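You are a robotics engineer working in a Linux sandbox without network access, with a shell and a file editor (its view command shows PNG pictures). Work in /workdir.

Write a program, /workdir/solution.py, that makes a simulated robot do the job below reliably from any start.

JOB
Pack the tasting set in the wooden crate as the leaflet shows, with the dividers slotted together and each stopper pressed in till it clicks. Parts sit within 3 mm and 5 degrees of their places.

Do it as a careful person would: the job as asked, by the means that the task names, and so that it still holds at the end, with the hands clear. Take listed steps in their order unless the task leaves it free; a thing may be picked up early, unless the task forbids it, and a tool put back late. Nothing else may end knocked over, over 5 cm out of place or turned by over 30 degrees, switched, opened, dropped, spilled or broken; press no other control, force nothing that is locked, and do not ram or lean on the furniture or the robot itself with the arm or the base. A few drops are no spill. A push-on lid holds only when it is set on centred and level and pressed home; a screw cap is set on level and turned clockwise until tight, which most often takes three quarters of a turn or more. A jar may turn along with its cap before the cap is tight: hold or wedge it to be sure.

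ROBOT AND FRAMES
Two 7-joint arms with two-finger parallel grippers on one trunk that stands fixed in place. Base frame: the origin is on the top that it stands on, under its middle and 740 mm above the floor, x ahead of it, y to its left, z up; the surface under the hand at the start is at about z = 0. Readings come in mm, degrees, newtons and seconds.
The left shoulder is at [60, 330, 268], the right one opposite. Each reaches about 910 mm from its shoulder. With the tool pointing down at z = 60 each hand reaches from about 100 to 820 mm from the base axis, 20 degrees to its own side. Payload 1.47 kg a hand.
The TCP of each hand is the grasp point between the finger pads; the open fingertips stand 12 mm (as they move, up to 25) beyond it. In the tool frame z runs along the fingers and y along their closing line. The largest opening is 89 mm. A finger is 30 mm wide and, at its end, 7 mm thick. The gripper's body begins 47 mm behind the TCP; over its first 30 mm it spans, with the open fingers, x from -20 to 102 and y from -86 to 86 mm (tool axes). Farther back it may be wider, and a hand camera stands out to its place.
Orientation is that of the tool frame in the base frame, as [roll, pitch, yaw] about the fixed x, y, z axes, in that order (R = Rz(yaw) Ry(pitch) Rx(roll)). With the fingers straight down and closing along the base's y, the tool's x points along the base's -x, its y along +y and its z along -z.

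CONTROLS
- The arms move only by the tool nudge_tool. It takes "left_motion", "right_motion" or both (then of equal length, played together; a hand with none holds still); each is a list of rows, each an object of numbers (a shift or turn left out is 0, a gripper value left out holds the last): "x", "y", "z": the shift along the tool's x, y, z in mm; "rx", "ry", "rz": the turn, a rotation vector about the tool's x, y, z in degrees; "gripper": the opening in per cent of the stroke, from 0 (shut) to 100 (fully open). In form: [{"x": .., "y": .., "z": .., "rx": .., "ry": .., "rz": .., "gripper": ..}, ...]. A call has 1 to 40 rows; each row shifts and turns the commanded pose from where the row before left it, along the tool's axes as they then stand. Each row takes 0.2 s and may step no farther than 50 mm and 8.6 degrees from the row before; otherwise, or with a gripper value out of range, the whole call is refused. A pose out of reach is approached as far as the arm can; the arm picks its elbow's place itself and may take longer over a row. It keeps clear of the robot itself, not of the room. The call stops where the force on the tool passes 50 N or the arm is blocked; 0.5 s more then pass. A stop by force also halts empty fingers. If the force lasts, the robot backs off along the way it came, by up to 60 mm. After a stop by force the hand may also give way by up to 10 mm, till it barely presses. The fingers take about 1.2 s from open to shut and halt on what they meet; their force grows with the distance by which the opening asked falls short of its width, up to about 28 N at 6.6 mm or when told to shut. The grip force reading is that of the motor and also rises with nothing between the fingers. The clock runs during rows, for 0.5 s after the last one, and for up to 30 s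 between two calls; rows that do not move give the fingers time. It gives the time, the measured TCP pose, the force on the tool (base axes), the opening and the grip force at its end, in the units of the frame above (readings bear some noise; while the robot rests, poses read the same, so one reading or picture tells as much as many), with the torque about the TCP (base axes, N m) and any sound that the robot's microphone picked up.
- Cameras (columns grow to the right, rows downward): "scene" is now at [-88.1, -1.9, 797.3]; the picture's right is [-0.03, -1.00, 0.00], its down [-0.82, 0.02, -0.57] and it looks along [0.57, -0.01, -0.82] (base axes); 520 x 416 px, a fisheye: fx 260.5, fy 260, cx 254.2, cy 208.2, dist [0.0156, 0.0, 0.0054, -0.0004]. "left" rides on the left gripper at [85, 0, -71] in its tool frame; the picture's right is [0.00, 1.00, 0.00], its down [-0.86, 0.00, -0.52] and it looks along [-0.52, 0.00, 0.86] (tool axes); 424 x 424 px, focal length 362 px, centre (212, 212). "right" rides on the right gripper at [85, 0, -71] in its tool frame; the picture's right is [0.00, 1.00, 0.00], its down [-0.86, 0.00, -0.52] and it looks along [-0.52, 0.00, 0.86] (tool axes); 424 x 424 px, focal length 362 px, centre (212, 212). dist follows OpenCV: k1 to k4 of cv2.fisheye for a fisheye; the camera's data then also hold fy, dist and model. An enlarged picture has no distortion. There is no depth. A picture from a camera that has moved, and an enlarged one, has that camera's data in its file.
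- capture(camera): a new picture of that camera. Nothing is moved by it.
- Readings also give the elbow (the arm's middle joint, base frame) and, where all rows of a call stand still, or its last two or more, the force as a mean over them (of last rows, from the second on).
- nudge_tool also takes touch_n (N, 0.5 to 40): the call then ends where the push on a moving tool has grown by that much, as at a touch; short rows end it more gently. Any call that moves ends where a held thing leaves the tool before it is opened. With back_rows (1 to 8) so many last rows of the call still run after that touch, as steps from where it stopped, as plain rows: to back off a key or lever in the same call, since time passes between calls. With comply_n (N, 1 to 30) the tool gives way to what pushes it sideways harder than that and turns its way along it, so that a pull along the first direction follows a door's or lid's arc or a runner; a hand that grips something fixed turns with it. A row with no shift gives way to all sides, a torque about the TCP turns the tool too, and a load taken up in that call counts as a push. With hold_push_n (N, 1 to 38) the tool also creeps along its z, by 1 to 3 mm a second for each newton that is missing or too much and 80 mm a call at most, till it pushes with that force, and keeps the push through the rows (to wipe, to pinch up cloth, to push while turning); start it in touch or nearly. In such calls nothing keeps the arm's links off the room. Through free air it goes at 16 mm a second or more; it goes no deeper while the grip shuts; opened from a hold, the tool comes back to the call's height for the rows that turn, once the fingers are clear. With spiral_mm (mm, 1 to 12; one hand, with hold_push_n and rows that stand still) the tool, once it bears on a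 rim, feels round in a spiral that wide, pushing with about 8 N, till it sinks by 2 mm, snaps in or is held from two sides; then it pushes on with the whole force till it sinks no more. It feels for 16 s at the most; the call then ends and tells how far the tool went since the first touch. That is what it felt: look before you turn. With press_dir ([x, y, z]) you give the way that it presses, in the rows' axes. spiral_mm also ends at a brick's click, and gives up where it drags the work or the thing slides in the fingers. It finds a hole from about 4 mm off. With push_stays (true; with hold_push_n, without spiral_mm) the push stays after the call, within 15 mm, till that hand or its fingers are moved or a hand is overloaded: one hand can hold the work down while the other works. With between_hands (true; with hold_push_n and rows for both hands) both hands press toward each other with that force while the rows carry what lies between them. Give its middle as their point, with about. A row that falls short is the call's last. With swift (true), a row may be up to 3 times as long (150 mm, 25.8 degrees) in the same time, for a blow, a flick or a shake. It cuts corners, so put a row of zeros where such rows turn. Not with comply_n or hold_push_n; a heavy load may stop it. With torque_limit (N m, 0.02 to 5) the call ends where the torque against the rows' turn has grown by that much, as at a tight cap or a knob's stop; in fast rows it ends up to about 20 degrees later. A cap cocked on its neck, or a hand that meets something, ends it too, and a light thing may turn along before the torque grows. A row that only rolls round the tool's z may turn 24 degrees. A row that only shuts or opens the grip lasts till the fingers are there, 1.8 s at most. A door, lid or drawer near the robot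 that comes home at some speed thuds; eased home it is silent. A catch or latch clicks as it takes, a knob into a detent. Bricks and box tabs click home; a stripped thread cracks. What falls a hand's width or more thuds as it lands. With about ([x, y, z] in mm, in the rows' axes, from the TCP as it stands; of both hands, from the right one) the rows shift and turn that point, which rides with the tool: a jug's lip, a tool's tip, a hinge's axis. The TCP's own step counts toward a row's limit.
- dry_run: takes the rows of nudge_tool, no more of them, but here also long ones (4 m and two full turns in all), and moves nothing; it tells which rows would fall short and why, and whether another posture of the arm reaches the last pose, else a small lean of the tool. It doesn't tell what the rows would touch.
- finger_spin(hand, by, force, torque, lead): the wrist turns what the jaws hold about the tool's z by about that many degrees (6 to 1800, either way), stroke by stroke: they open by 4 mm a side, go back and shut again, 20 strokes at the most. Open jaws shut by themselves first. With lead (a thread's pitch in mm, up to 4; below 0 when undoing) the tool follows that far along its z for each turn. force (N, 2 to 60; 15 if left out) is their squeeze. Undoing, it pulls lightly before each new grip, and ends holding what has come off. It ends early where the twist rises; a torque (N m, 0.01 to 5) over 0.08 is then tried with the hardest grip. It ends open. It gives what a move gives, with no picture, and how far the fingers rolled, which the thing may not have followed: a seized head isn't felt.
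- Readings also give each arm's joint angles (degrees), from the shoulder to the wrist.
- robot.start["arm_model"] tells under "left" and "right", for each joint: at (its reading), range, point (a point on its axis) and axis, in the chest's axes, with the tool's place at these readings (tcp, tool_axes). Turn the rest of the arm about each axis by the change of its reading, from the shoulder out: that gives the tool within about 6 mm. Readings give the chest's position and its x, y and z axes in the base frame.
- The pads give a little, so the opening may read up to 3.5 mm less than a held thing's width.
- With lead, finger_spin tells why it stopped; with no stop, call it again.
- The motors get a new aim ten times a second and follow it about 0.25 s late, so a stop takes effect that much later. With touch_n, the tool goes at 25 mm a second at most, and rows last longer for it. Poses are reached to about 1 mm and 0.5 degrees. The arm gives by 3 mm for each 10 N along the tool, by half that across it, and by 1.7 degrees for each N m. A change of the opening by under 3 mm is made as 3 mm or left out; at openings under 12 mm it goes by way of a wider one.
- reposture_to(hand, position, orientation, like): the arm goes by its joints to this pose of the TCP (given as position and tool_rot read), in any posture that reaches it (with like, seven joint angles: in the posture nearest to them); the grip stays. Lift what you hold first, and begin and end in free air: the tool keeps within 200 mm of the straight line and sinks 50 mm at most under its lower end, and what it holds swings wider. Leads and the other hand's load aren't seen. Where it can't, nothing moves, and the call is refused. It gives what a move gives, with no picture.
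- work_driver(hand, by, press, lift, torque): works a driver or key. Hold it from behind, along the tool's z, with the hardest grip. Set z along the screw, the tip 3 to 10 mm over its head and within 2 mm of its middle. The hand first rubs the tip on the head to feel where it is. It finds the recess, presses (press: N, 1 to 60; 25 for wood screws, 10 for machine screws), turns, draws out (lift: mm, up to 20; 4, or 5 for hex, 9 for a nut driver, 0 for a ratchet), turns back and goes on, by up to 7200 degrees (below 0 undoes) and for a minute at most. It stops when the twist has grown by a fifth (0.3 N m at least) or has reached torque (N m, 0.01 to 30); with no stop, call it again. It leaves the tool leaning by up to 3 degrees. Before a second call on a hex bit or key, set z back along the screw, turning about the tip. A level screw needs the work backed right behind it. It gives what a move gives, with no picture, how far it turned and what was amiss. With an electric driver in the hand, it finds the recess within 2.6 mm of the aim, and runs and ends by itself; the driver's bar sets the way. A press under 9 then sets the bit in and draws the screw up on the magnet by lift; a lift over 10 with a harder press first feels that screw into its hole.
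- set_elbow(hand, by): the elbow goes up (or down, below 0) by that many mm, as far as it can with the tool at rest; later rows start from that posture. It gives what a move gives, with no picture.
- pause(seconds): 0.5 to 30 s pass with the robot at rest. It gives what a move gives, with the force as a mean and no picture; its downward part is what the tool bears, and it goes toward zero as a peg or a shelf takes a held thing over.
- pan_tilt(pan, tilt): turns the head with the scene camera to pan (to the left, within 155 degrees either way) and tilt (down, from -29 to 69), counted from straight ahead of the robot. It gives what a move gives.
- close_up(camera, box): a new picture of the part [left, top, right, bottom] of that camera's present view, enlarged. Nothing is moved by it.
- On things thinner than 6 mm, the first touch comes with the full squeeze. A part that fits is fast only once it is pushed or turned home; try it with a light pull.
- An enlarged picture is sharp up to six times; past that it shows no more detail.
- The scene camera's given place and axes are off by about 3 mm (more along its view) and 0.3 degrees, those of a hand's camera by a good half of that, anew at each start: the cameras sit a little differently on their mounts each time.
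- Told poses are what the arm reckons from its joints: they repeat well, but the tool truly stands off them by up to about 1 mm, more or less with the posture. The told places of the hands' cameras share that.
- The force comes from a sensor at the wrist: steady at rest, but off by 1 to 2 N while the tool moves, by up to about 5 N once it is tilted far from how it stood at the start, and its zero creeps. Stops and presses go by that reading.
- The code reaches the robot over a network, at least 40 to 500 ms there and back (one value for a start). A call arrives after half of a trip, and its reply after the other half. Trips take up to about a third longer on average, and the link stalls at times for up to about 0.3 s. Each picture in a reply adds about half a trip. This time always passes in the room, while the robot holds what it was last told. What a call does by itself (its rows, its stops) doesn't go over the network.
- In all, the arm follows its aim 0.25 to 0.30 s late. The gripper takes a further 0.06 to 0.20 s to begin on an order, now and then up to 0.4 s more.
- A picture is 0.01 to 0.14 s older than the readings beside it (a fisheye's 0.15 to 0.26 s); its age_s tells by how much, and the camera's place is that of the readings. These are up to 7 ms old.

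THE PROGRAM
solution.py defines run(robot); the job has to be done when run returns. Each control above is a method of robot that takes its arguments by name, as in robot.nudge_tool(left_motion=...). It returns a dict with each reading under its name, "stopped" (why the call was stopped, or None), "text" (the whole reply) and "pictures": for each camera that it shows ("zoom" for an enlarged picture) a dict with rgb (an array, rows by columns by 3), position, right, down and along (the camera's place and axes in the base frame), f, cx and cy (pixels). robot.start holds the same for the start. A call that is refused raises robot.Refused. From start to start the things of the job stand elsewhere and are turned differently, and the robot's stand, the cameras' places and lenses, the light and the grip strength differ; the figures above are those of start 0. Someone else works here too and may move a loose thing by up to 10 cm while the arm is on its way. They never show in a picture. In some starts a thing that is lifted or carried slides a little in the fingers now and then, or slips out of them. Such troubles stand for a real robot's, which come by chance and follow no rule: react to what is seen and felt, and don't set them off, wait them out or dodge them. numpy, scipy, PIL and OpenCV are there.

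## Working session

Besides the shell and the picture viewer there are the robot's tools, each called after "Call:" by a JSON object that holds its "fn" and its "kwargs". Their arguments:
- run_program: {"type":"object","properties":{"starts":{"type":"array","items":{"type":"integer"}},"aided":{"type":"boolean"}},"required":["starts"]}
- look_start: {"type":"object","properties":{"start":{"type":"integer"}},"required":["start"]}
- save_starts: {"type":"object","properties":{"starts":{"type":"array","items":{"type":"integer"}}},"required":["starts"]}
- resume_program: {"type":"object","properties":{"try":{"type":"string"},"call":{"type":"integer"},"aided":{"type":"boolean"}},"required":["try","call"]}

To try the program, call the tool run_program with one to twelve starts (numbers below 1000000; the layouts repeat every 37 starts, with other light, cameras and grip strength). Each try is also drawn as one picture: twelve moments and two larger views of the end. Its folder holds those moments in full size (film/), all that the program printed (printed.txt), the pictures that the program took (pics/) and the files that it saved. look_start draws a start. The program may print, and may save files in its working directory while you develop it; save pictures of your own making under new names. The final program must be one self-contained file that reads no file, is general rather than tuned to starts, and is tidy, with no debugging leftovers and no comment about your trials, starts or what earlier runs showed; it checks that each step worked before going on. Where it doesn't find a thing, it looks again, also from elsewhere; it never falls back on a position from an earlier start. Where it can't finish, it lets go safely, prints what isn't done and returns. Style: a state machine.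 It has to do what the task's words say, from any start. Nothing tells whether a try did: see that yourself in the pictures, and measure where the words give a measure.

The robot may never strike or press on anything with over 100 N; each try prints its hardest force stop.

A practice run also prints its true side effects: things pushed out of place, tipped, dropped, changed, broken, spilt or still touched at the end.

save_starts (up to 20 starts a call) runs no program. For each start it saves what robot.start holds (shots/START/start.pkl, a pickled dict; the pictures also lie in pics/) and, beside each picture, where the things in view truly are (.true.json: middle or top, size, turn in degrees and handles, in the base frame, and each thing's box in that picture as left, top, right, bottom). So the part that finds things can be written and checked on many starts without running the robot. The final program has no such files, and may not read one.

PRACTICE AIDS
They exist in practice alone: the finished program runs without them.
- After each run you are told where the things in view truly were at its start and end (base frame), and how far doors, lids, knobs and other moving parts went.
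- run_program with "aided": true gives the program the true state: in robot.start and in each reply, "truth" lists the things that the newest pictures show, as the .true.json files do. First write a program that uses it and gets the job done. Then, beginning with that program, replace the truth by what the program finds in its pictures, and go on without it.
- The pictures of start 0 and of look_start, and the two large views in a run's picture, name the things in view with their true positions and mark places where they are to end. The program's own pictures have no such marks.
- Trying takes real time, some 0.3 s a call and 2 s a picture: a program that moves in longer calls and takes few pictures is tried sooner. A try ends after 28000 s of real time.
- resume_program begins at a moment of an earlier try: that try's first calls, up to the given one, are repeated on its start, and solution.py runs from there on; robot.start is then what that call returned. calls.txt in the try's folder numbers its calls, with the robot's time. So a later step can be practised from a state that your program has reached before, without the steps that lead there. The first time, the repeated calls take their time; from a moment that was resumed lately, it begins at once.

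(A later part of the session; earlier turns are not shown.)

```bash
cd /workdir && ls && wc -l src/* && cat build.py && cat devtail.py
```

```text
base.py
build.py
cases.py
cl.py
collect.py
dev.py
devtail.py
ed.py
exp.py
fl.sh
kin.py
lg.sh
ov.py
pic.py
pics
replay.py
runs
shots
sm.py
solution.py
src
start0
tmp
tools.py
   131 src/a_geometry.py
   142 src/b_view.py
   175 src/c_robot.py
   148 src/d_fixtures.py
   356 src/e_solids.py
   210 src/f_dividers.py
   190 src/g_world.py
   405 src/h_plan.py
   190 src/i_arm.py
   914 src/j_job.py
  2861 total
"build.py [final] [KEY=VALUE ...]"
import sys,glob
s=''.join(open(f).read().rstrip('\n')+'\n' for f in sorted(glob.glob('/workdir/src/*.py')))
import re
s=re.sub(r'\n+(# -{60,})',r'\n\n\n\1',s)
if 'final' not in sys.argv:
    s+='\n\nOPT=dict(%s)\n'%','.join(a for a in sys.argv[1:] if '=' in a)+open('/workdir/devtail.py').read()
open('/workdir/solution.py','w').write(s); compile(s,'solution.py','exec'); print(len(s.splitlines()),'lines')
import pickle, time, traceback
np.set_printoptions(precision=1,suppress=True,linewidth=200)
class Rec:
    def __init__(s,robot):
        s.r=robot; s.start=robot.start; s.Refused=robot.Refused; s.calls=[]; s.truth=None; s.clock=0; s.f=open('log.txt','w'); s.wall=0
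        if 'left' not in (s.start.get('pictures') or {}): s.start=dict(s.start,pictures={c:robot.capture(camera=c)['pictures'][c] for c in ('scene','left','right')})
        s.first=s.strip(s.start,True)
    def strip(s,r,keep=False):
        r=dict(r)
        if r.get('pictures') and not keep: r['pictures']={k:{a:b for a,b in v.items() if a!='rgb'} for k,v in r['pictures'].items()}
        return r
    def log(s,*a): print('%d/%.0f'%(len(s.calls),s.clock),*a,file=s.f,flush=True)
    def __getattr__(s,name):
        def call(**kw):
            try: r=getattr(s.r,name)(**kw)
            except s.Refused as e:
                s.calls.append((name,kw,str(e))); s.log('REFUSED',name,e); raise
            s.calls.append((name,kw,s.strip(r))); s.clock=r.get('clock',s.clock)
            if r.get('truth'): s.truth=r['truth']
            if name=='dry_run' and 'every row is in reach' not in r['text']: s.log('  DRY',r['text'][:300].replace('\n',' '))
            if name=='reposture_to': s.log('  REPOSTURE',kw['hand'])
            if 'heard' in r.get('text',''): s.log('  ',[l for l in r['text'].split('\n') if 'heard' in l])
            return r
        return call
LAST=[0]
def instrument(rec,job):
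    G=globals()
    def near(x):
        name=str(x).replace('glass','shot glass')
        p=x.p+(22.5*Z if isinstance(x,Divider) else 0)
        c=[t for t in rec.truth or [] if t['name']==name]
        if not c: return ''
        t=min(c,key=lambda t:dist(t['centre'],p)); return 'err %s tilt %s'%(p-t['centre'],t.get('tilt'))
    def d(x): return '%s %s'%(x,x.p)+(' yaw %.1f'%np.degrees(x.pose.yaw) if isinstance(x,Divider) else ' ax %s'%np.round(x.axis,2).tolist())
    def hook(owner,name,after):
        f=owner[name] if isinstance(owner,dict) else getattr(owner,name); f=getattr(f,'orig',f)
        def g(*a,**k):
            r=f(*a,**k); after(r,*a,**k); return r
        g.__name__=name; g.orig=f
        if isinstance(owner,dict): owner[name]=g
        else: setattr(owner,name,g)
    def state(name):
        f=getattr(job,name)
        def g():
            rec.log('STATE',name,'cpu %.0f'%time.process_time())
            if OPT.get('stop')==name: return None
            if name=='recover' and job.troubles>OPT.get('most',4): return None
            try: return f()
            except Trouble as e: rec.log('TROUBLE',name,e); raise
            except Exception: rec.log('TROUBLE BUG',traceback.format_exc()); print('BUG'); raise
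        g.__name__=name; setattr(job,name,g)
    for n in 'begin survey take_stock find_rack find_fallen hand_over withdraw choose take carry seat_divider seat_solid seat_stopper set_down drag push centre tamp_divider press_stopper find_askew review recover'.split():
        if hasattr(job,n): state(n)
    import sys
    caller=lambda: sys._getframe(3).f_code.co_name
    hook(G,'fit_crate',lambda r,*a,**k: (r[1]<0.4 or caller()!='sight_crate' or any(dist(t['centre'][:2],r[0].p[:2])>1.3 for t in rec.truth or [] if 'crate' in t['name'])) and rec.log('  crate',caller(),r[0].p[:2],'%.1f q%.2f'%(np.degrees(r[0].yaw),r[1]),[np.array(t['centre'][:2]) for t in rec.truth or [] if 'crate' in t['name']]))
    hook(G,'find_mat',lambda r,*a,**k: rec.log('  mat',r[0].p[:2],'q%.2f'%r[1]))
    DV=[]; hook(G,'fit_divider',lambda r,*a,**k: DV.append(round(r[1],2)))
    hook(job,'find_again',lambda r,x: isinstance(x,Divider) and not x.fallen and rec.log('  div',d(r),'q',DV[-2:],near(r)))
    hook(G,'find_dividers',lambda r,*a,**k: rec.log('  rack',[d(x) for x in r]))
    hook(G,'fit_solid',lambda r,v,x,*a,**k: not LAST.__setitem__(0,r[1]) and caller() not in ('settle','sight_packed') and caller()!='sight_grasp' and sys._getframe(3).f_code.co_name!='take_stock' and rec.log('  fit',caller(),d(r[0]),'moved',r[0].p-x.p,'%.0fdeg q%.2f'%(np.degrees(math.acos(min(1,r[0].axis@x.axis))),r[1]),near(r[0])))
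    hook(job,'identify',lambda r,v,sure,*a: rec.log('  identify',len(v),'views; unseen',[(s.name,c) for s,c in job.world.unseen()],*['\n      %s q%.2f %s'%(d(x),x.fit,near(x)) for x in job.world.loose if x not in sure]))
    def dv(x): return '%s mid %s tilt %.0f along %s %s'%(x,x.middle,np.degrees(np.arccos(x.pose.R[2,2])),x.pose.R[:,0].round(2).tolist(),min(['%05.1f true %s tilt %s'%(dist(t['centre'],x.middle),t['centre'],t.get('tilt')) for t in rec.truth or [] if t['name']==str(x)]+['999']))
    hook(G,'search_fallen',lambda r,*a: rec.log('  fallen',dv(r[0]),'q%.2f'%r[1]))
    hook(G,'fit_fallen',lambda r,v,x,*a: caller()!='max' and sys._getframe(2).f_code.co_name!='<genexpr>' and rec.log('  refit',dv(r[0]),'by',r[0].middle-x.middle,'%.0fdeg q%.2f'%(np.degrees(x.pose.angle_to(r[0].pose)),r[1])))
    def rescue(p,thing,goal): rec.log('  rescue',p and '%s w%.0f c%.0f/%.0f/%.0f tool %s z %s way %s'%(p.hand,p.grasp.width,p.grasp.cost,p.pick.cost,p.put.cost,p.pick.pose.p,p.pick.pose.R[:,2].round(2).tolist(),p.pick.way))
    hook(job.planner,'rescue_plan',rescue); hook(job.planner,'push_plan',rescue)
    hook(job,'feel_along',lambda r,*a: sys._getframe(2).f_code.co_name=='seize' and rec.log('  felt %.1f'%r))
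    def askew(r):
        for i,x in enumerate(job.world.loose):
            if x.shape is STOPPER and dist(x.p,[220.5,36.5,19.3])<6 and not job.world.seated: job.world.loose[i]=replace(x,p=np.array([220,31.4,15.3]),axis=unit(np.array([.07,.03,1]))); rec.log('FAKED')
    if OPT.get('askew'): hook(job,'take_stock',askew)
    if OPT.get('ends'):
        pf=job.plan_for; done=set(); dg=G['drag_grasps']
        def plan_for(options):
            thing,place=options[0]
            if getattr(thing,'shape',None) is GLASS and thing.tilt>1.2 and thing.p[2]<32 and thing.colour not in done:
                done.add(thing.colour); G['drag_grasps']=lambda s:[g for g in dg(s) if g.width==60]
                p=job.planner.drag_plan(thing); G['drag_grasps']=dg; rec.log('FORCED END GRIP',p and (p.grasp.thing.p,p.put.target.p))
                if p: job.plan,job.place=p,None; return job.take
            return pf(options)
        job.plan_for=plan_for
    if OPT.get('sdrop'):
        carry0=job.carry; rng=np.random.default_rng(int(abs(rec.start['left_position'][0])*10)+OPT['sdrop']); dropped=set(); when={int(rng.integers(0,3)),int(rng.integers(3,6)),int(rng.integers(6,9)),int(rng.integers(9,12))}
        def carry():
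            k=len(job.world.packed); th=job.grasp.thing
            if job.place is None or getattr(th,'shape',STOPPER) is STOPPER or k not in when or k in dropped: return carry0()
            dropped.add(k); put=job.put_station()
            for _ in range(8):
                at=job.world.crate.out([rng.uniform(-50 if k>2 else -115,125),rng.uniform(-90,90),0]); held=th.moved(put.pose)
                pose=put.pose.shifted(np.append((at-held.p)[:2],rng.uniform(92,125)-held.lowest))
                if job.world.clearance(*carried(job.load(70),pose.p,pose.R))>8 and job.try_travel(pose): break
            else: return carry0()
            job.arms.grip(job.hand,70); job.arms.rest(); job.arms.move(job.hand,[job.arms.tool(job.hand).shifted(50*Z)]); job.arms.grip(job.hand,0); job.eyes.look('scene',job.world.crate.p,200)
            rec.log('DROP',th,'at',at[:2],[(t['centre'],t.get('tilt')) for t in rec.truth or [] if t['name']==str(th).replace('glass','shot glass') and dist(t['centre'][:2],at[:2])<150]); raise Trouble('dropped')
        job.carry=carry; state('carry')
    if OPT.get('drop'): exec('dropper(rec,job)',G,dict(rec=rec,job=job))
    def plan(p,thing,stages):
        rec.log('  plan',d(thing),p and '%s b%.0f w%.0f c%.0f/%.0f/%.0f lean %.0f/%.0f way %s to %s'%(p.hand,0 if isinstance(thing,Divider) else np.degrees(math.atan2(p.grasp.thing.axis[0],-p.grasp.thing.axis[2])),p.grasp.width,p.grasp.cost,p.pick.cost,p.put.cost,*[np.degrees(np.arccos(-x.pose.R[2,2].clip(-1,1))) for x in (p.pick,p.put)],p.pick.way,d(p.put.target)))
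    hook(job.planner,'best_plan',plan)
    hook(job.planner,'drag_plan',lambda p,t: plan(p,t,0))
    hook(job.planner,'route',lambda r,h,g,*a: r is None and rec.log('  NO ROUTE',job.arms.tool(h).p,g.p))
    def trav(r,pose,q=None,*a,**k):
        h=job.hand; q=posture(h,pose.p,pose.R)[0] if q is None else q; e=np.degrees(job.arms.joints(h)-q)
        if not r: rec.log('  NO WAY',pose.p)
        elif dist(forward(h,q)[2][3],job.arms.readings[h+'_elbow'])>70 or abs(e[6])>60: rec.log('  drift',h,e.round(),np.degrees(q).round())
    hook(job,'try_travel',trav)
    hook(job,'lower',lambda r,*a,**k: rec.log('  lower %.1f'%r,'xy',(job.arms.tool(job.hand).p-a[0].pose.p)[:2],'F',job.arms.readings[job.hand+'_wrist_force']))
    hook(job.arms,'shift',lambda r,h,s: s and caller() in ('seat','press_stopper') and rec.log('  shift',s[0],job.arms.tool(h).p,'F',job.arms.force(h)))
    hook(job,'sink_to',lambda r,*a: caller()=='seat' and rec.log('  sink %.1f'%r))
    def inhand(r,v):
        if job.grasp and not job.grasp.edgewise:
            x=job.grasp.thing.moved(job.arms.tool(job.hand)); ch=dist(job.grasp.thing.p,job.plan.grasp.thing.p)
            c=[t for t in rec.truth or [] if t['name']==str(x).replace('glass','shot glass')]; p=x.p+(22.5*Z if isinstance(x,Divider) else 0)
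            e=min([dist(t['centre'],p) for t in c]+[99])
            if ch>2.5 or 2.5<e<25: rec.log('  HELD',d(x),'changed %.1f'%ch,near(x),'gap',job.arms.gap(job.hand))
    hook(job,'sight_grasp',inhand)
    hook(job.arms,'grip',lambda r,h,g: g==0 and rec.log('  gap',job.arms.gap(h)))
    hook(job,'sight_packed',lambda r,v,p: rec.log('  offset',p,(r.p-p.p)[:2],'q%.2f'%LAST[0],near(r.moved(job.world.crate))) if r else rec.log('  UNSEEN',p,len(v),'views q%.2f'%LAST[0]))
def dropper(rec,job):
    nth,kind=OPT['drop'][min(OPT['drop'],key=lambda x:abs(x-rec.start['left_position'][0]))]; count=[0]; carry=job.carry; choose=job.choose
    def c():
        count[0]+=job.tries['seat',job.place]==0 and job.is_at(job.plan.pick.above)
        if count[0]!=nth: return carry()
        count[0]=99; a=job.arms; h=job.hand; t=a.tool(h); rec.log('DROP',nth,kind)
        if kind[0]=='rack': a.move(h,[t.shifted([kind[1],0,0]),Pose(t.p+[kind[1],0,kind[2]-70],turn(rad(kind[3])*Y)@t.R)],15.)
        else:
            put=job.put_station().above; mid=t.towards(put,kind[1]).shifted([kind[2],0,0]); mid=Pose(mid.p,about_z(rad(kind[5] if len(kind)>5 else 0))@turn(rad(kind[3])*job.grasp.thing.moved(mid).pose.R[:,0])@mid.R)
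            a.move(h,[t.at_height(160),mid.at_height(160),mid.at_height(kind[4])])
        a.grip(h,60); a.move(h,[a.tool(h).at_height(170)]); a.grip(h,0); raise Trouble('dropped')
    def ch(): return choose() if len(job.world.seated)<max(nth,OPT.get('upto',0)) or job.world.missing_lengths() or any(d.fallen for d in job.world.dividers) else None
    c.__name__='carry'; ch.__name__='choose'; job.carry=c; job.choose=ch
def run(robot):
    rec=Rec(robot); job=Job(rec); instrument(rec,job)
    try: job.run()
    except Exception: traceback.print_exc(); rec.log(traceback.format_exc())
    finally:
        if not OPT.get('replay'): pickle.dump((rec.first,rec.calls),open('calls.pkl','wb'))
        print('calls',len(rec.calls),'clock',rec.clock,'cpu %.0f'%time.process_time())
```

```bash
cd /workdir && cat src/j_job.py | head -520
```

```text
# ---------------------------------------------------------------- the job

def camera_pose(x, y, z, yaw, dip):
    """The tool pose with the hand's camera at this place, looking that way (in degrees)."""
    R = tool_down(rad(yaw), rad(dip) - CAMERA_DIP)
    return Pose(np.array([x, y, z]) - R @ CAMERA_AT, R)


PARKED = {"left": Pose(np.array([-130.0, 750, 330]), tool_down(rad(30))),
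          "right": Pose(np.array([150.0, -760, 350]), tool_down(rad(-150)))}
HEAD_POSES = [(-3, 62), (-15, 55), (12, 68)]
TOURS = [[camera_pose(*row) for row in rows] for rows in (
    [(220, -600, 430, 90, 65), (620, -330, 430, 180, 68), (540, -20, 430, 180, 72), (330, 130, 430, 180, 68),
     (330, -130, 430, 180, 68), (400, -420, 430, 180, 72)],
    [(480, -560, 430, 120, 66), (330, -330, 430, -10, 64), (330, -20, 430, -20, 62), (260, 230, 430, -90, 62),
     (200, -120, 430, -110, 64)])]
SWING_HEIGHT = 290.0    # the arm changes its posture no lower than this
BERTH = 30.0            # is given to the other arm, as a moving hand cuts corners
CRATE_FIT = 0.25        # the score of a crate that is really there
CENTRED = 1.7           # a solid farther than this from its place is set in again
SEARCH = 1.6 * np.array([0 * X, 0 * X, X, -X, Y, -Y])    # how the aim is varied when a thing doesn't go in
MOST_TROUBLES, MOST_TRIES, MOST_STATES = 25, 24, 1200


class Job:
    """The state machine. Each state is a method that gives the next one."""

    def __init__(self, robot):
        self.robot, self.world, self.arms = robot, World(), Arms(robot)
        self.eyes, self.planner = Eyes(robot, self.arms), Planner(self.world, self.arms)
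        self.hand = None        # the one at work; the other is parked
        self.plan = None
        self.place = None       # where in the crate the plan leads, if it does
        self.grasp = None       # how a thing is held, if one is
        self.waiting = None     # and how the other hand holds it, during a hand-over
        self.strays = []        # dividers, where they were lost or found fallen
        self.exit = None        # the pose to back off to, while the fingers are among things
        self.views = []         # of the whole table, from the last survey
        self.tries = Counter()
        self.troubles = 0
        self.reviewed = self.crate_doubted = False

    def run(self):
        state = self.begin
        for _ in range(MOST_STATES):
            try:
                state = state()
            except Exception as trouble:        # also a call that is refused, or a fit that comes to nothing
                print(f"Trouble in state {state.__name__}: {trouble}")
                self.troubles += 1
                state = self.recover if self.troubles < MOST_TROUBLES else None
            if state is None:
                break
        self.finish()

    # ------------------------------------------------------------ moving

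    def load(self, gap=0.0):
        """The balls of the hand at work, at least that far open, and of what it holds."""
        held = [balls(self.grasp.thing.skin()[::2], 1.0)] if self.grasp else []
        return np.vstack([hand_balls(max(self.arms.gap(self.hand), gap)), *held])

    def try_travel(self, pose, q=None, gap=None, floor=None):
        """Go to a pose, over all that is on the table; tells whether there was a way."""
        hand, arms = self.hand, self.arms
        load = self.load(gap or 0)
        if q is None:
            q = posture(hand, pose.p, pose.R)[0]
        if flip_of(q) != flip_of(arms.joints(hand)) and not self.flip_wrist(q, gap):
            return False
        for attempt in range(2):
            path = (self.planner.route(hand, pose, q, load, floor or self.world.skyline())
                    or self.planner.route(hand, pose, q, load, RIM + 8))
            hindrance = arms.hindrance(hand, path) if path else "no route"
            if not hindrance:
                arms.move(hand, path, 35.0 if self.grasp else 45.0, gap=gap)
                arms.raise_elbow(hand, q)
                arms.reach(hand, pose)
                arms.rest()
                return True
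            if attempt or flip_of(q) or "no clear posture" in hindrance:
                return False
            self.straighten()

    def straighten(self):
        """Rise, and take up the plain posture there, unless that means a wide swing close to the shoulder."""
        hand, arms = self.hand, self.arms
        high = arms.tool(hand).at_height(max(arms.tool(hand).p[2], SWING_HEIGHT))
        if arms.hindrance(hand, [high]):
            return
        arms.move(hand, [high])
        q, short = posture(hand, high.p, high.R)
        swing = np.abs(q - arms.joints(hand)).max()
        if short < 1 and rad(5) < swing < rad(200 if dist(high.p[:2], shoulder(hand)[:2]) > 280 else 60):
            arms.reposture(hand, q)

    def flip_wrist(self, q, gap):
        """Flip the wrist, or flip it back, as that posture has it: high up, and well away from the shoulder."""
        hand, flips = self.hand, (flip_of(self.arms.joints(self.hand)), flip_of(q))
        near = Pose(*forward(hand, q if flip_of(q) else self.arms.joints(hand))[:2])
        x, y, _ = near.p - shoulder(hand)
        outward = heading(np.clip(math.atan2(y, x), -rad(45), rad(45)))
        for twist, (reach, rise) in product((180, 120, 240), ((300, 0), (360, 50))):
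            high = Pose(shoulder(hand) + reach * outward, tool_down(near.yaw + rad(twist)))
            high = high.at_height(SWING_HEIGHT + rise)
            (first, short), (second, also_short) = (posture(hand, high.p, high.R, flip) for flip in flips)
            if max(short, also_short) < 1 and (flip_of(first), flip_of(second)) == flips:
                if self.try_travel(high, first, gap) and self.arms.reposture(hand, second):
                    return True
        return False

    def work_free(self):
        """Leave a pose from which no route leads on: upward, if need be aslant and with the tool turned."""
        hand, tool = self.hand, self.arms.tool(self.hand)
        outward, load = unit((tool.p - shoulder(hand)) * [1, 1, 0]), self.load()
        for rise, aside, twist in product((140, 70, 20), (0, 90, -90, 180), (0, 30, -30)):
            shift = min(rise, SWING_HEIGHT + 50 - tool.p[2]) * Z + 70 * about_z(rad(aside)) @ outward
            goal = Pose(tool.p + shift, about_z(rad(twist)) @ tool.R)
            room = [self.world.clearance(*carried(load, pose.p, pose.R))
                    for pose in map(tool.towards, [goal] * 8, np.linspace(0, 1, 8))]
            if min(room) > min(room[0], 8) - 1 and not self.arms.hindrance(hand, [goal]):
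                self.arms.move(hand, [goal], 18.0)
                return

    def travel(self, pose, q=None, gap=None, floor=None):
        if not self.try_travel(pose, q, gap, floor):
            raise Trouble("no way leads there")

    def park(self, floor=None):
        q = posture(self.hand, PARKED[self.hand].p, PARKED[self.hand].R)[0]
        way = PARKED[self.hand], q, None if self.grasp else STROKE, floor
        if not self.try_travel(*way):
            self.work_free()
            self.travel(*way)
        if np.abs(self.arms.joints(self.hand) - q).max() > rad(20):
            self.arms.reposture(self.hand, q)

    def use(self, hand):
        if self.hand not in (None, hand):
            self.park()
        self.hand = hand

    def approach(self, station, gap=None):
        """Go to a station's backed-off pose; tells whether the arm got there and can go on in. If not, it parks."""
        if (self.try_travel(station.above, station.q, gap)
                and not self.arms.hindrance(self.hand, [station.pose, station.pose.shifted(-8 * Z)])):
            return True
        self.planner.failed[self.hand] += [station.pose] * 2
        self.park()
        return False

    def is_at(self, pose):
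        tool = self.arms.tool(self.hand)
        return dist(tool.p, pose.p) < 14 and tool.angle_to(pose) < rad(18)

    def go_in(self, station, pose, touch=5.0):
        """Go from a station's backed-off pose to a pose on its way; tells whether something was felt before."""
        hand, arms = self.hand, self.arms
        arms.reach(hand, station.above)
        self.exit, self.reviewed = station.above, False
        return arms.move(hand, [pose], 10.0, touch) or arms.reach(hand, pose, touch)

    def feel_along(self, way, length, touch):
        """Go that way till something is felt, and ease off; gives how far the tool went."""
        hand, arms = self.hand, self.arms
        start, unloaded = arms.tool(hand), arms.force(hand)
        if arms.move(hand, [start.shifted(length * way)], 2.0, touch):
            arms.rest()
        gone, push = (arms.tool(hand).p - start.p) @ way, (unloaded - arms.force(hand)) @ way
        if push > 2:
            arms.shift(hand, [(1 - push) / GIVE * way])
        return gone

    def sink_to(self, z, touch):
        """Feel straight down; gives how far above the height z the tool was stopped."""
        height = self.arms.tool(self.hand).p[2] - z
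        return height - self.feel_along(-Z, height + 7, touch)

    def lower(self, station, sink, touch=4.0):
        """Go down till something is felt, about sink below a station; gives how far above that it was."""
        z = station.pose.p[2] - sink
        if self.go_in(station, station.pose.shifted(7 * Z), touch):
            return self.arms.tool(self.hand).p[2] - z
        return self.sink_to(z, touch)

    def back_off(self):
        if self.exit is not None:
            self.arms.move(self.hand, [self.exit], 18.0)
            self.arms.reach(self.hand, self.exit)
            self.arms.rest()
            self.exit = None

    def let_go(self):
        grasp, self.grasp = self.grasp, None
        self.arms.grip(self.hand, max(grasp.opening - 2, 0))
        self.back_off()

    def change_hands(self):
        """Go on with the other hand, while this one stays where it is."""
        hand, arms = self.hand, self.arms
        load = [balls(self.grasp.thing.moved(arms.tool(hand)).skin())] if self.grasp else []
        limb = limb_balls(hand, arms.joints(hand), arms.gap(hand))
        self.world.other_arm = np.vstack([limb, *load]) + [0, 0, 0, BERTH]
        self.hand, self.grasp, self.waiting = OTHER[hand], self.waiting, self.grasp

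    # ------------------------------------------------------------ looking

    def shots_from(self, poses):
        shots = [self.eyes.shoot(self.hand) for pose in poses if self.try_travel(pose, gap=STROKE)]
        if not shots:
            raise Trouble("the camera can't be brought there")
        return shots

    def views_around(self, point, half, count):
        """Close views of a point from different sides, one after the other."""
        tried, taken = [], []
        while len(taken) < count and (pose := self.planner.viewpoint(self.hand, point, tried, taken)):
            tried.append(pose)
            if self.try_travel(pose, gap=STROKE):
                taken.append(pose)
                yield self.eyes.look(self.hand, point, half)

    def close_views(self, solid):
        return list(self.views_around(solid.p, 4 * solid.shape.half, 3))

    def identify(self, views, sure, region=TABLE):
        """Find the solids that are still to be packed, beyond those that are sure."""
        world = self.world
        for view in views:
            view.hide(world.leaflet.out([x * X + up * LEAFLET_UP for x in (-200, 200) for up in (15, LEAFLET_LENGTH)]))
        finder = Finder(views, world.ground, region, [solid for solid in world.loose if solid not in sure])
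        for solid in world.contents() + sure:
            finder.explain(solid)
        world.loose = list(sure)
        for colour in (*reversed(COLOURS), "brown"):
            world.loose += finder.find([shape for shape, tint in world.unseen().elements() if tint == colour], colour)

    def find_near(self, solid):
        """Find a solid that was left lying, and may have rolled."""
        count = len(self.world.loose)
        self.identify(self.close_views(solid), self.world.loose, (solid.p[:2] - 100, solid.p[:2] + 100))
        if len(self.world.loose) == count:
            raise Trouble(f"the {solid} has rolled away")

    def check_free(self, view, point, but=None):
        """Make sure that no unknown glass or bottle stands near a point."""
        finder = Finder([view], self.world.ground, (point[:2] - 90, point[:2] + 90))
        for solid in self.world.loose + self.world.contents() + [but] * (but is not None):
            finder.explain(solid, 6.0)
        for colour in COLOURS:
            for stranger in finder.next([GLASS, BOTTLE], colour).values():
                if stranger.fit > GOOD_FIT and showing(view, stranger)[0] > 0.6:
                    raise Trouble(f"a {stranger} has been put near by")

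    def find_again(self, thing):
        """Fit a thing anew, from the hand that is about to take it."""
        view = self.eyes.look(self.hand)
        if isinstance(thing, Divider) and thing.fallen:
            views = self.world.hide_known_edges([view, self.eyes.look("scene", thing.middle, 170)], thing)
            seen, value = fit_fallen(views, thing, 2 * np.eye(3)[:2], rad(1) * Z[None])
            if value < FALLEN_FIT:
                raise Trouble(f"the fallen {thing} isn't seen where it was")
            return seen
        if isinstance(thing, Divider):
            near, value = fit_divider([view], thing)
            far, far_value = fit_divider([self.eyes.look("scene", thing.p, 170)], thing)
            if max(value, far_value) < DIVIDER_FIT:
                raise Trouble(f"the {thing} isn't seen where it was")
            along = np.median(near.pose.into([thing.p, near.p, far.p])[:, 0])
            return replace(near, pose=near.pose.shifted(along * near.pose.R[:, 0])) if value > DIVIDER_FIT else thing
        views = [self.eyes.look(self.hand, thing.p, 40)] if thing.shape is STOPPER else [view]
        seen, value = track(views, thing, self.world.ground)
        if value < (SEEN_FIT if dist(seen.p, thing.p) < 3.5 else GOOD_FIT):
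            seen, value = track([self.eyes.look("scene", thing.p, 110)], thing, self.world.ground)
            if value < SEEN_FIT or dist(seen.p, thing.p) > 3:
                self.planner.failed[self.hand].append(self.plan.pick.pose)
                raise Trouble(f"the {thing} isn't seen where it was")
            seen = thing
        self.check_free(view, thing.p, seen)
        return seen

    def sight_grasp(self, view):
        """Feel that the thing is still held, and see whether a solid has slid down between the pads."""
        tool, thing = self.arms.tool(self.hand), self.grasp.thing
        if abs(self.arms.gap(self.hand) - self.grasp.width) > min(5, 0.6 * self.grasp.width):
            raise Trouble(f"the {thing} is no longer held as it was")
        if isinstance(thing, Solid):
            solid, closing = thing.moved(tool), tool.R[:, 1]
            views = [self.eyes.look(self.hand, solid.p, 28)] if solid.shape is STOPPER else [view]
            unmoved = fit_solid(views, solid, 0.6 * tool.R.T, rad(1) * closing)[1]
            slid, value = fit_solid(views, solid, 5 * unit(closing[2] * closing - Z), [], (4.0, 2.0, 0.7))
            if dist(slid.p, solid.p) > 3 and value > max(unmoved + 0.12, GOOD_FIT):
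                self.grasp = replace(self.grasp, thing=slid.moved(tool.inverse()))

    def crate_views(self, views):
        """The views, without what lies over the crate."""
        things = self.world.contents() + ([self.grasp.thing.moved(self.arms.tool(self.hand))] if self.grasp else [])
        views = [copy(view) for view in views]
        for view in views:
            view.free = view.free.copy()
            for thing in things:
                skin = thing.skin()
                view.hide(skin[skin[:, 2] > RIM - 5])
        return views

    def sight_crate(self, view):
        """Fit the crate anew; tells whether it is where it was. If it seems not, the arm makes way for a look."""
        world, edges = self.world, grid_edges(self.world.seated)
        near, scene = self.crate_views([view, self.eyes.look("scene", world.crate.p, 250)])
        clearest = scene if scene.sees(world.crate.out(edges[:, :3])).mean() > 0.15 else near
        crate, value = fit_crate([clearest], world.crate, edges=edges)
        if value < CRATE_FIT or dist(crate.p, world.crate.p) > 4:
            if self.crate_doubted:      # a clear look has only just confirmed it
                self.crate_doubted = False
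                return True
            self.park(RIM + 2 * BOTTLE.half)
            crate, value = find_crate([self.eyes.look("scene", world.crate.p, 300)])
            if value < CRATE_FIT:
                raise Trouble("the crate can't be seen")
            self.crate_doubted, world.crate = dist(crate.p, world.crate.p) < 3, crate
            return False
        if near.sees(crate.out(edges[:, :3])).mean() > 0.2:
            seen = fit_crate([near], crate, (3, 1.5, 0.8), edges)[0]
            if self.grasp and isinstance(self.grasp.thing, Divider):       # it hides much
                crate = crate.towards(seen, 0.25)
            else:
                seen = refine_crate(near, seen, grid_edges(DIVIDER_SEATS[:2]))     # the short dividers have more play
                crate, view.pose = seen.at_height(MAT_TOP), view.pose.shifted((MAT_TOP - seen.p[2]) * Z)
        self.crate_doubted, world.crate = False, crate
        return True

    def sight_packed(self, views, place):
        """The solid in a place of the crate, in the crate's frame, if it shows. A stopper tells where its bottle is."""
        world = self.world
        solid = world.packed.get(place, place).moved(world.crate)
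        shown = stopper_on(solid, place in world.pressed) if place in world.corked else solid
        seen, value = fit_solid(views, shown, 3 * np.eye(3)[:2], [], (0.8, 0.7), RIM, samples=250)
        if value > SEEN_FIT and dist(world.crate.into(seen.p)[:2], place.p[:2]) < 9:
            return replace(solid, p=solid.p + seen.p - shown.p).moved(world.crate.inverse())
        return None

    def measure(self, view, place):
        if self.grasp:
            view.hide(self.grasp.thing.moved(self.arms.tool(self.hand)).skin())
        self.world.packed[place] = self.sight_packed([view], place) or self.world.packed[place]

    def inspect(self, place):
        """Measure a solid in the crate from the hand that stands over it."""
        view = self.eyes.look(self.hand)
        self.sight_crate(view)
        self.measure(view, place)

    def is_centred(self, place, within=CENTRED):
        return dist(self.world.packed[place].p, place.p) < within or self.tries["centre", place] > 3

    # ------------------------------------------------------------ states: taking stock

    def begin(self):
        for hand in SIDE:
            self.hand = hand
            self.park(275.0)
        self.hand = None
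        return self.survey

    def survey(self):
        """Find the crate and what stands around it with the scene camera."""
        world, eyes = self.world, self.eyes
        self.use(None)
        for pan, tilt in HEAD_POSES:
            eyes.turn_head(pan, tilt)
            scene = eyes.calibrate([eyes.shoot("scene", np.array([320.0, y, 0]), 350) for y in (230, -240)])
            (world.crate, crate_fit), (world.mat, mat_fit) = find_crate(scene), find_mat(scene)
            if crate_fit > CRATE_FIT and mat_fit > 0.1:
                break
        else:
            raise Trouble("the crate can't be found")
        world.leaflet = find_leaflet(scene, world.mat)[0]
        self.use("right")
        views = eyes.calibrate(self.shots_from(TOURS[0]))
        world.mat = fit_mat(views, world.mat)[0]
        world.crate = fit_crate(self.crate_views(views), world.crate, (5, 2.5, 0.8), grid_edges(world.seated))[0]
        if eyes.correction is None:
            eyes.correction = register(scene, world.crate, world.mat)
            for view in scene:
                view.pose = eyes.correction @ view.pose
        self.views = views + scene
        world.leaflet, world.stand = find_leaflet(self.views, world.mat)[0], find_stand(self.views, world.mat)[0]
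        cloth = find_cloth(self.views)
        world.cloth = cKDTree(cloth) if len(cloth) else None
        return self.take_stock

    def take_stock(self):
        """Find the bottles, stoppers and glasses; look closer at doubtful ones, and from elsewhere for missing ones."""
        world, views, inspected = self.world, self.views, []
        for place in world.places_for(Solid(STOPPER, "brown", Z, Z)):      # a stopper may have slipped into a bottle
            _, value = fit_solid(views, stopper_on(world.packed[place].moved(world.crate)), np.eye(3)[:2], [])
            if value > GOOD_FIT and self.tries["press", place] < 2:
                world.corked.add(place)
        known = [solid for solid in world.loose if solid.fit > GOOD_FIT]
        fits = [track(views, solid, world.ground) for solid in known]
        sure = [seen for solid, (seen, value) in zip(known, fits) if value > GOOD_FIT and dist(seen.p, solid.p) < 2]
        self.identify(views, sure)
        for place in BOTTLE_PLACES + GLASS_PLACES:      # and another thing into its cell
            if place not in world.packed and (place.shape, place.colour) in world.unseen() and not world.free_seats():
                seen = self.sight_packed(views, place)
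                if seen and all(dist(solid.p, world.crate.out(seen.p)) > 20 for solid in world.loose):
                    world.packed[place] = seen
        if world.unseen():
            views += [self.eyes.develop(shot) for shot in self.shots_from(TOURS[1])]
            self.identify(views, sure)
        for _ in range(2):
            doubtful = [solid for solid in world.loose if solid not in sure
                        and (solid.shape is STOPPER or solid.fit < GOOD_FIT)
                        and all(dist(solid.p, other.p) > 20 for other in inspected)]
            if doubtful:
                for solid in sorted(doubtful, key=lambda solid: solid.p[1]):
                    views += self.close_views(solid)
                inspected += doubtful
                doubtful += [solid for solid in world.loose for other in doubtful      # and their look-alikes
                             if solid.colour == other.colour and solid.shape is not other.shape]
                self.identify(views, [solid for solid in world.loose if solid not in doubtful])
        for solid in list(world.loose):
            for place in world.places_for(solid):
                if solid.tilt < rad(10) and dist(world.crate.into(solid.p), place.p) < 10:
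                    world.loose.remove(solid)
                    world.packed[place] = replace(place, p=np.append(world.crate.into(solid.p)[:2], place.p[2]))
        self.reviewed = False
        return self.find_rack if world.free_seats() else self.choose

    def find_rack(self):
        """Find the dividers in the rack. One that is missing there may have slipped into its seat."""
        world = self.world
        self.use("left")
        x, y, _ = world.mat.out(RACK_AT)
        views = [self.eyes.look("scene", np.array([x, y, 30]), 220)]
        poses = camera_pose(x, y - 125, 275, 90, 62), camera_pose(x - 110, y, 300, 10, 66)
        views += self.eyes.calibrate(self.shots_from(poses))
        world.rack = find_rails(views, world.mat)
        world.dividers = find_dividers(views, world.rack, [seat.length for seat in world.free_seats()])
        if not world.missing_lengths():
            return self.choose
        self.park()
        view = self.eyes.look("scene", world.crate.p, 220)
        for seat in world.free_seats():
            if shows_seated(view, seat.moved(world.crate)) and self.tries["tamp", seat] < 3:
                self.place = seat
                return self.tamp_divider
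        return self.find_fallen

    def find_fallen(self):
        """Look for a divider that has left the rack: where one was last lost or seen, and from rack to crate."""
        world, length, searched, fits = self.world, self.world.missing_lengths()[0], [], []
        carry_way = [world.rack.towards(world.crate, part) for part in (0, 0.5, 1)]
        for pose in [stray.pose for stray in self.strays[:-4:-1]] + carry_way:
            point = np.append(pose.p[:2], 30)
            if all(dist(point, other) > 60 for other in searched) and all(value < 2 * FALLEN_FIT for _, value in fits):
                views = world.hide_known_edges([self.eyes.look("scene", point, 220), *self.views_around(point, 190, 3)])
                fits.append(search_fallen(views, Divider(length, pose), world.support_distance, self.troubles))
                searched.append(point)
        divider, value = max(fits, key=lambda fit: fit[1])
        if value < max(1, 1.75 - 0.25 * self.tries["search"]) * FALLEN_FIT:     # a doubtful one only after more looks
            self.tries["search"] += 1
            raise Trouble("a divider can't be found")
        world.dividers.append(divider)
        if value > 2 * FALLEN_FIT:
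            self.strays.append(divider)
        return self.choose

    # ------------------------------------------------------------ states: choosing

    def goal(self, place, thing):
        """Where the held thing is brought for a place, and how far it then still goes down."""
        crate = self.world.crate
        if isinstance(thing, Divider):
            return replace(place, pose=crate @ place.pose.shifted(48 * Z)), 48.0
        sink = 10.0 if thing.shape is STOPPER else 1.0
        bottle = place if self.tries["seat", place] % 3 == 1 else self.world.packed.get(place)
        goal = (stopper_on(bottle) if thing.shape is STOPPER else place).moved(crate)
        return replace(goal, p=goal.p + sink * Z), sink

    def divider_rank(self, divider, seat):
        """Fallen dividers come first, then those with few neighbours, then those near the left arm."""
        neighbours = sum(dist(divider.p, other.p) < 1.3 * RACK_PITCH for other in self.world.dividers)
        reaches = (dist(p, shoulder("left")) for p in (divider.p, self.world.crate.out(seat.p)))
        return not divider.fallen, neighbours, *reaches

    def solid_rank(self, solid):
        """Solids on the crate come first, then those that stand, then those near the crate."""
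        return solid.p[2] < RIM, solid.tilt > rad(10), dist(solid.p, self.world.crate.p)

    def hopeful_places(self, solid):
        return [place for place in self.world.places_for(solid) if self.tries["take", place, solid.shape] < MOST_TRIES]

    def choose(self):
        """Plan the leaflet's next step."""
        world = self.world
        if seats := world.free_seats():
            options = [(divider, seat) for divider, seat in product(world.dividers, seats)
                       if divider.length == seat.length == seats[0].length]
            return self.plan_for(sorted(options, key=lambda option: self.divider_rank(*option)))
        for place in world.packed:
            if place in world.corked - world.pressed and self.tries["press", place] < 8:
                self.place = place
                return self.press_stopper
            if not self.is_centred(place):
                self.place = place
                return self.centre
        for shape in (BOTTLE, STOPPER, GLASS):
            solids = sorted((solid for solid in world.loose if solid.shape is shape), key=self.solid_rank)
            if options := [(solid, place) for solid in solids for place in self.hopeful_places(solid)[:1]]:
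                return self.plan_for(options)
        return None if self.reviewed else self.review

    def plan_for(self, options):
        """Take the first of these things that can be brought to its place, or nearer; else clear the way to one."""
        for thing, place in options:
            goal = self.goal(place, thing)[0]
            plan = self.planner.best_plan(thing, [(0, [goal])] + self.planner.resting_goals(thing))
```

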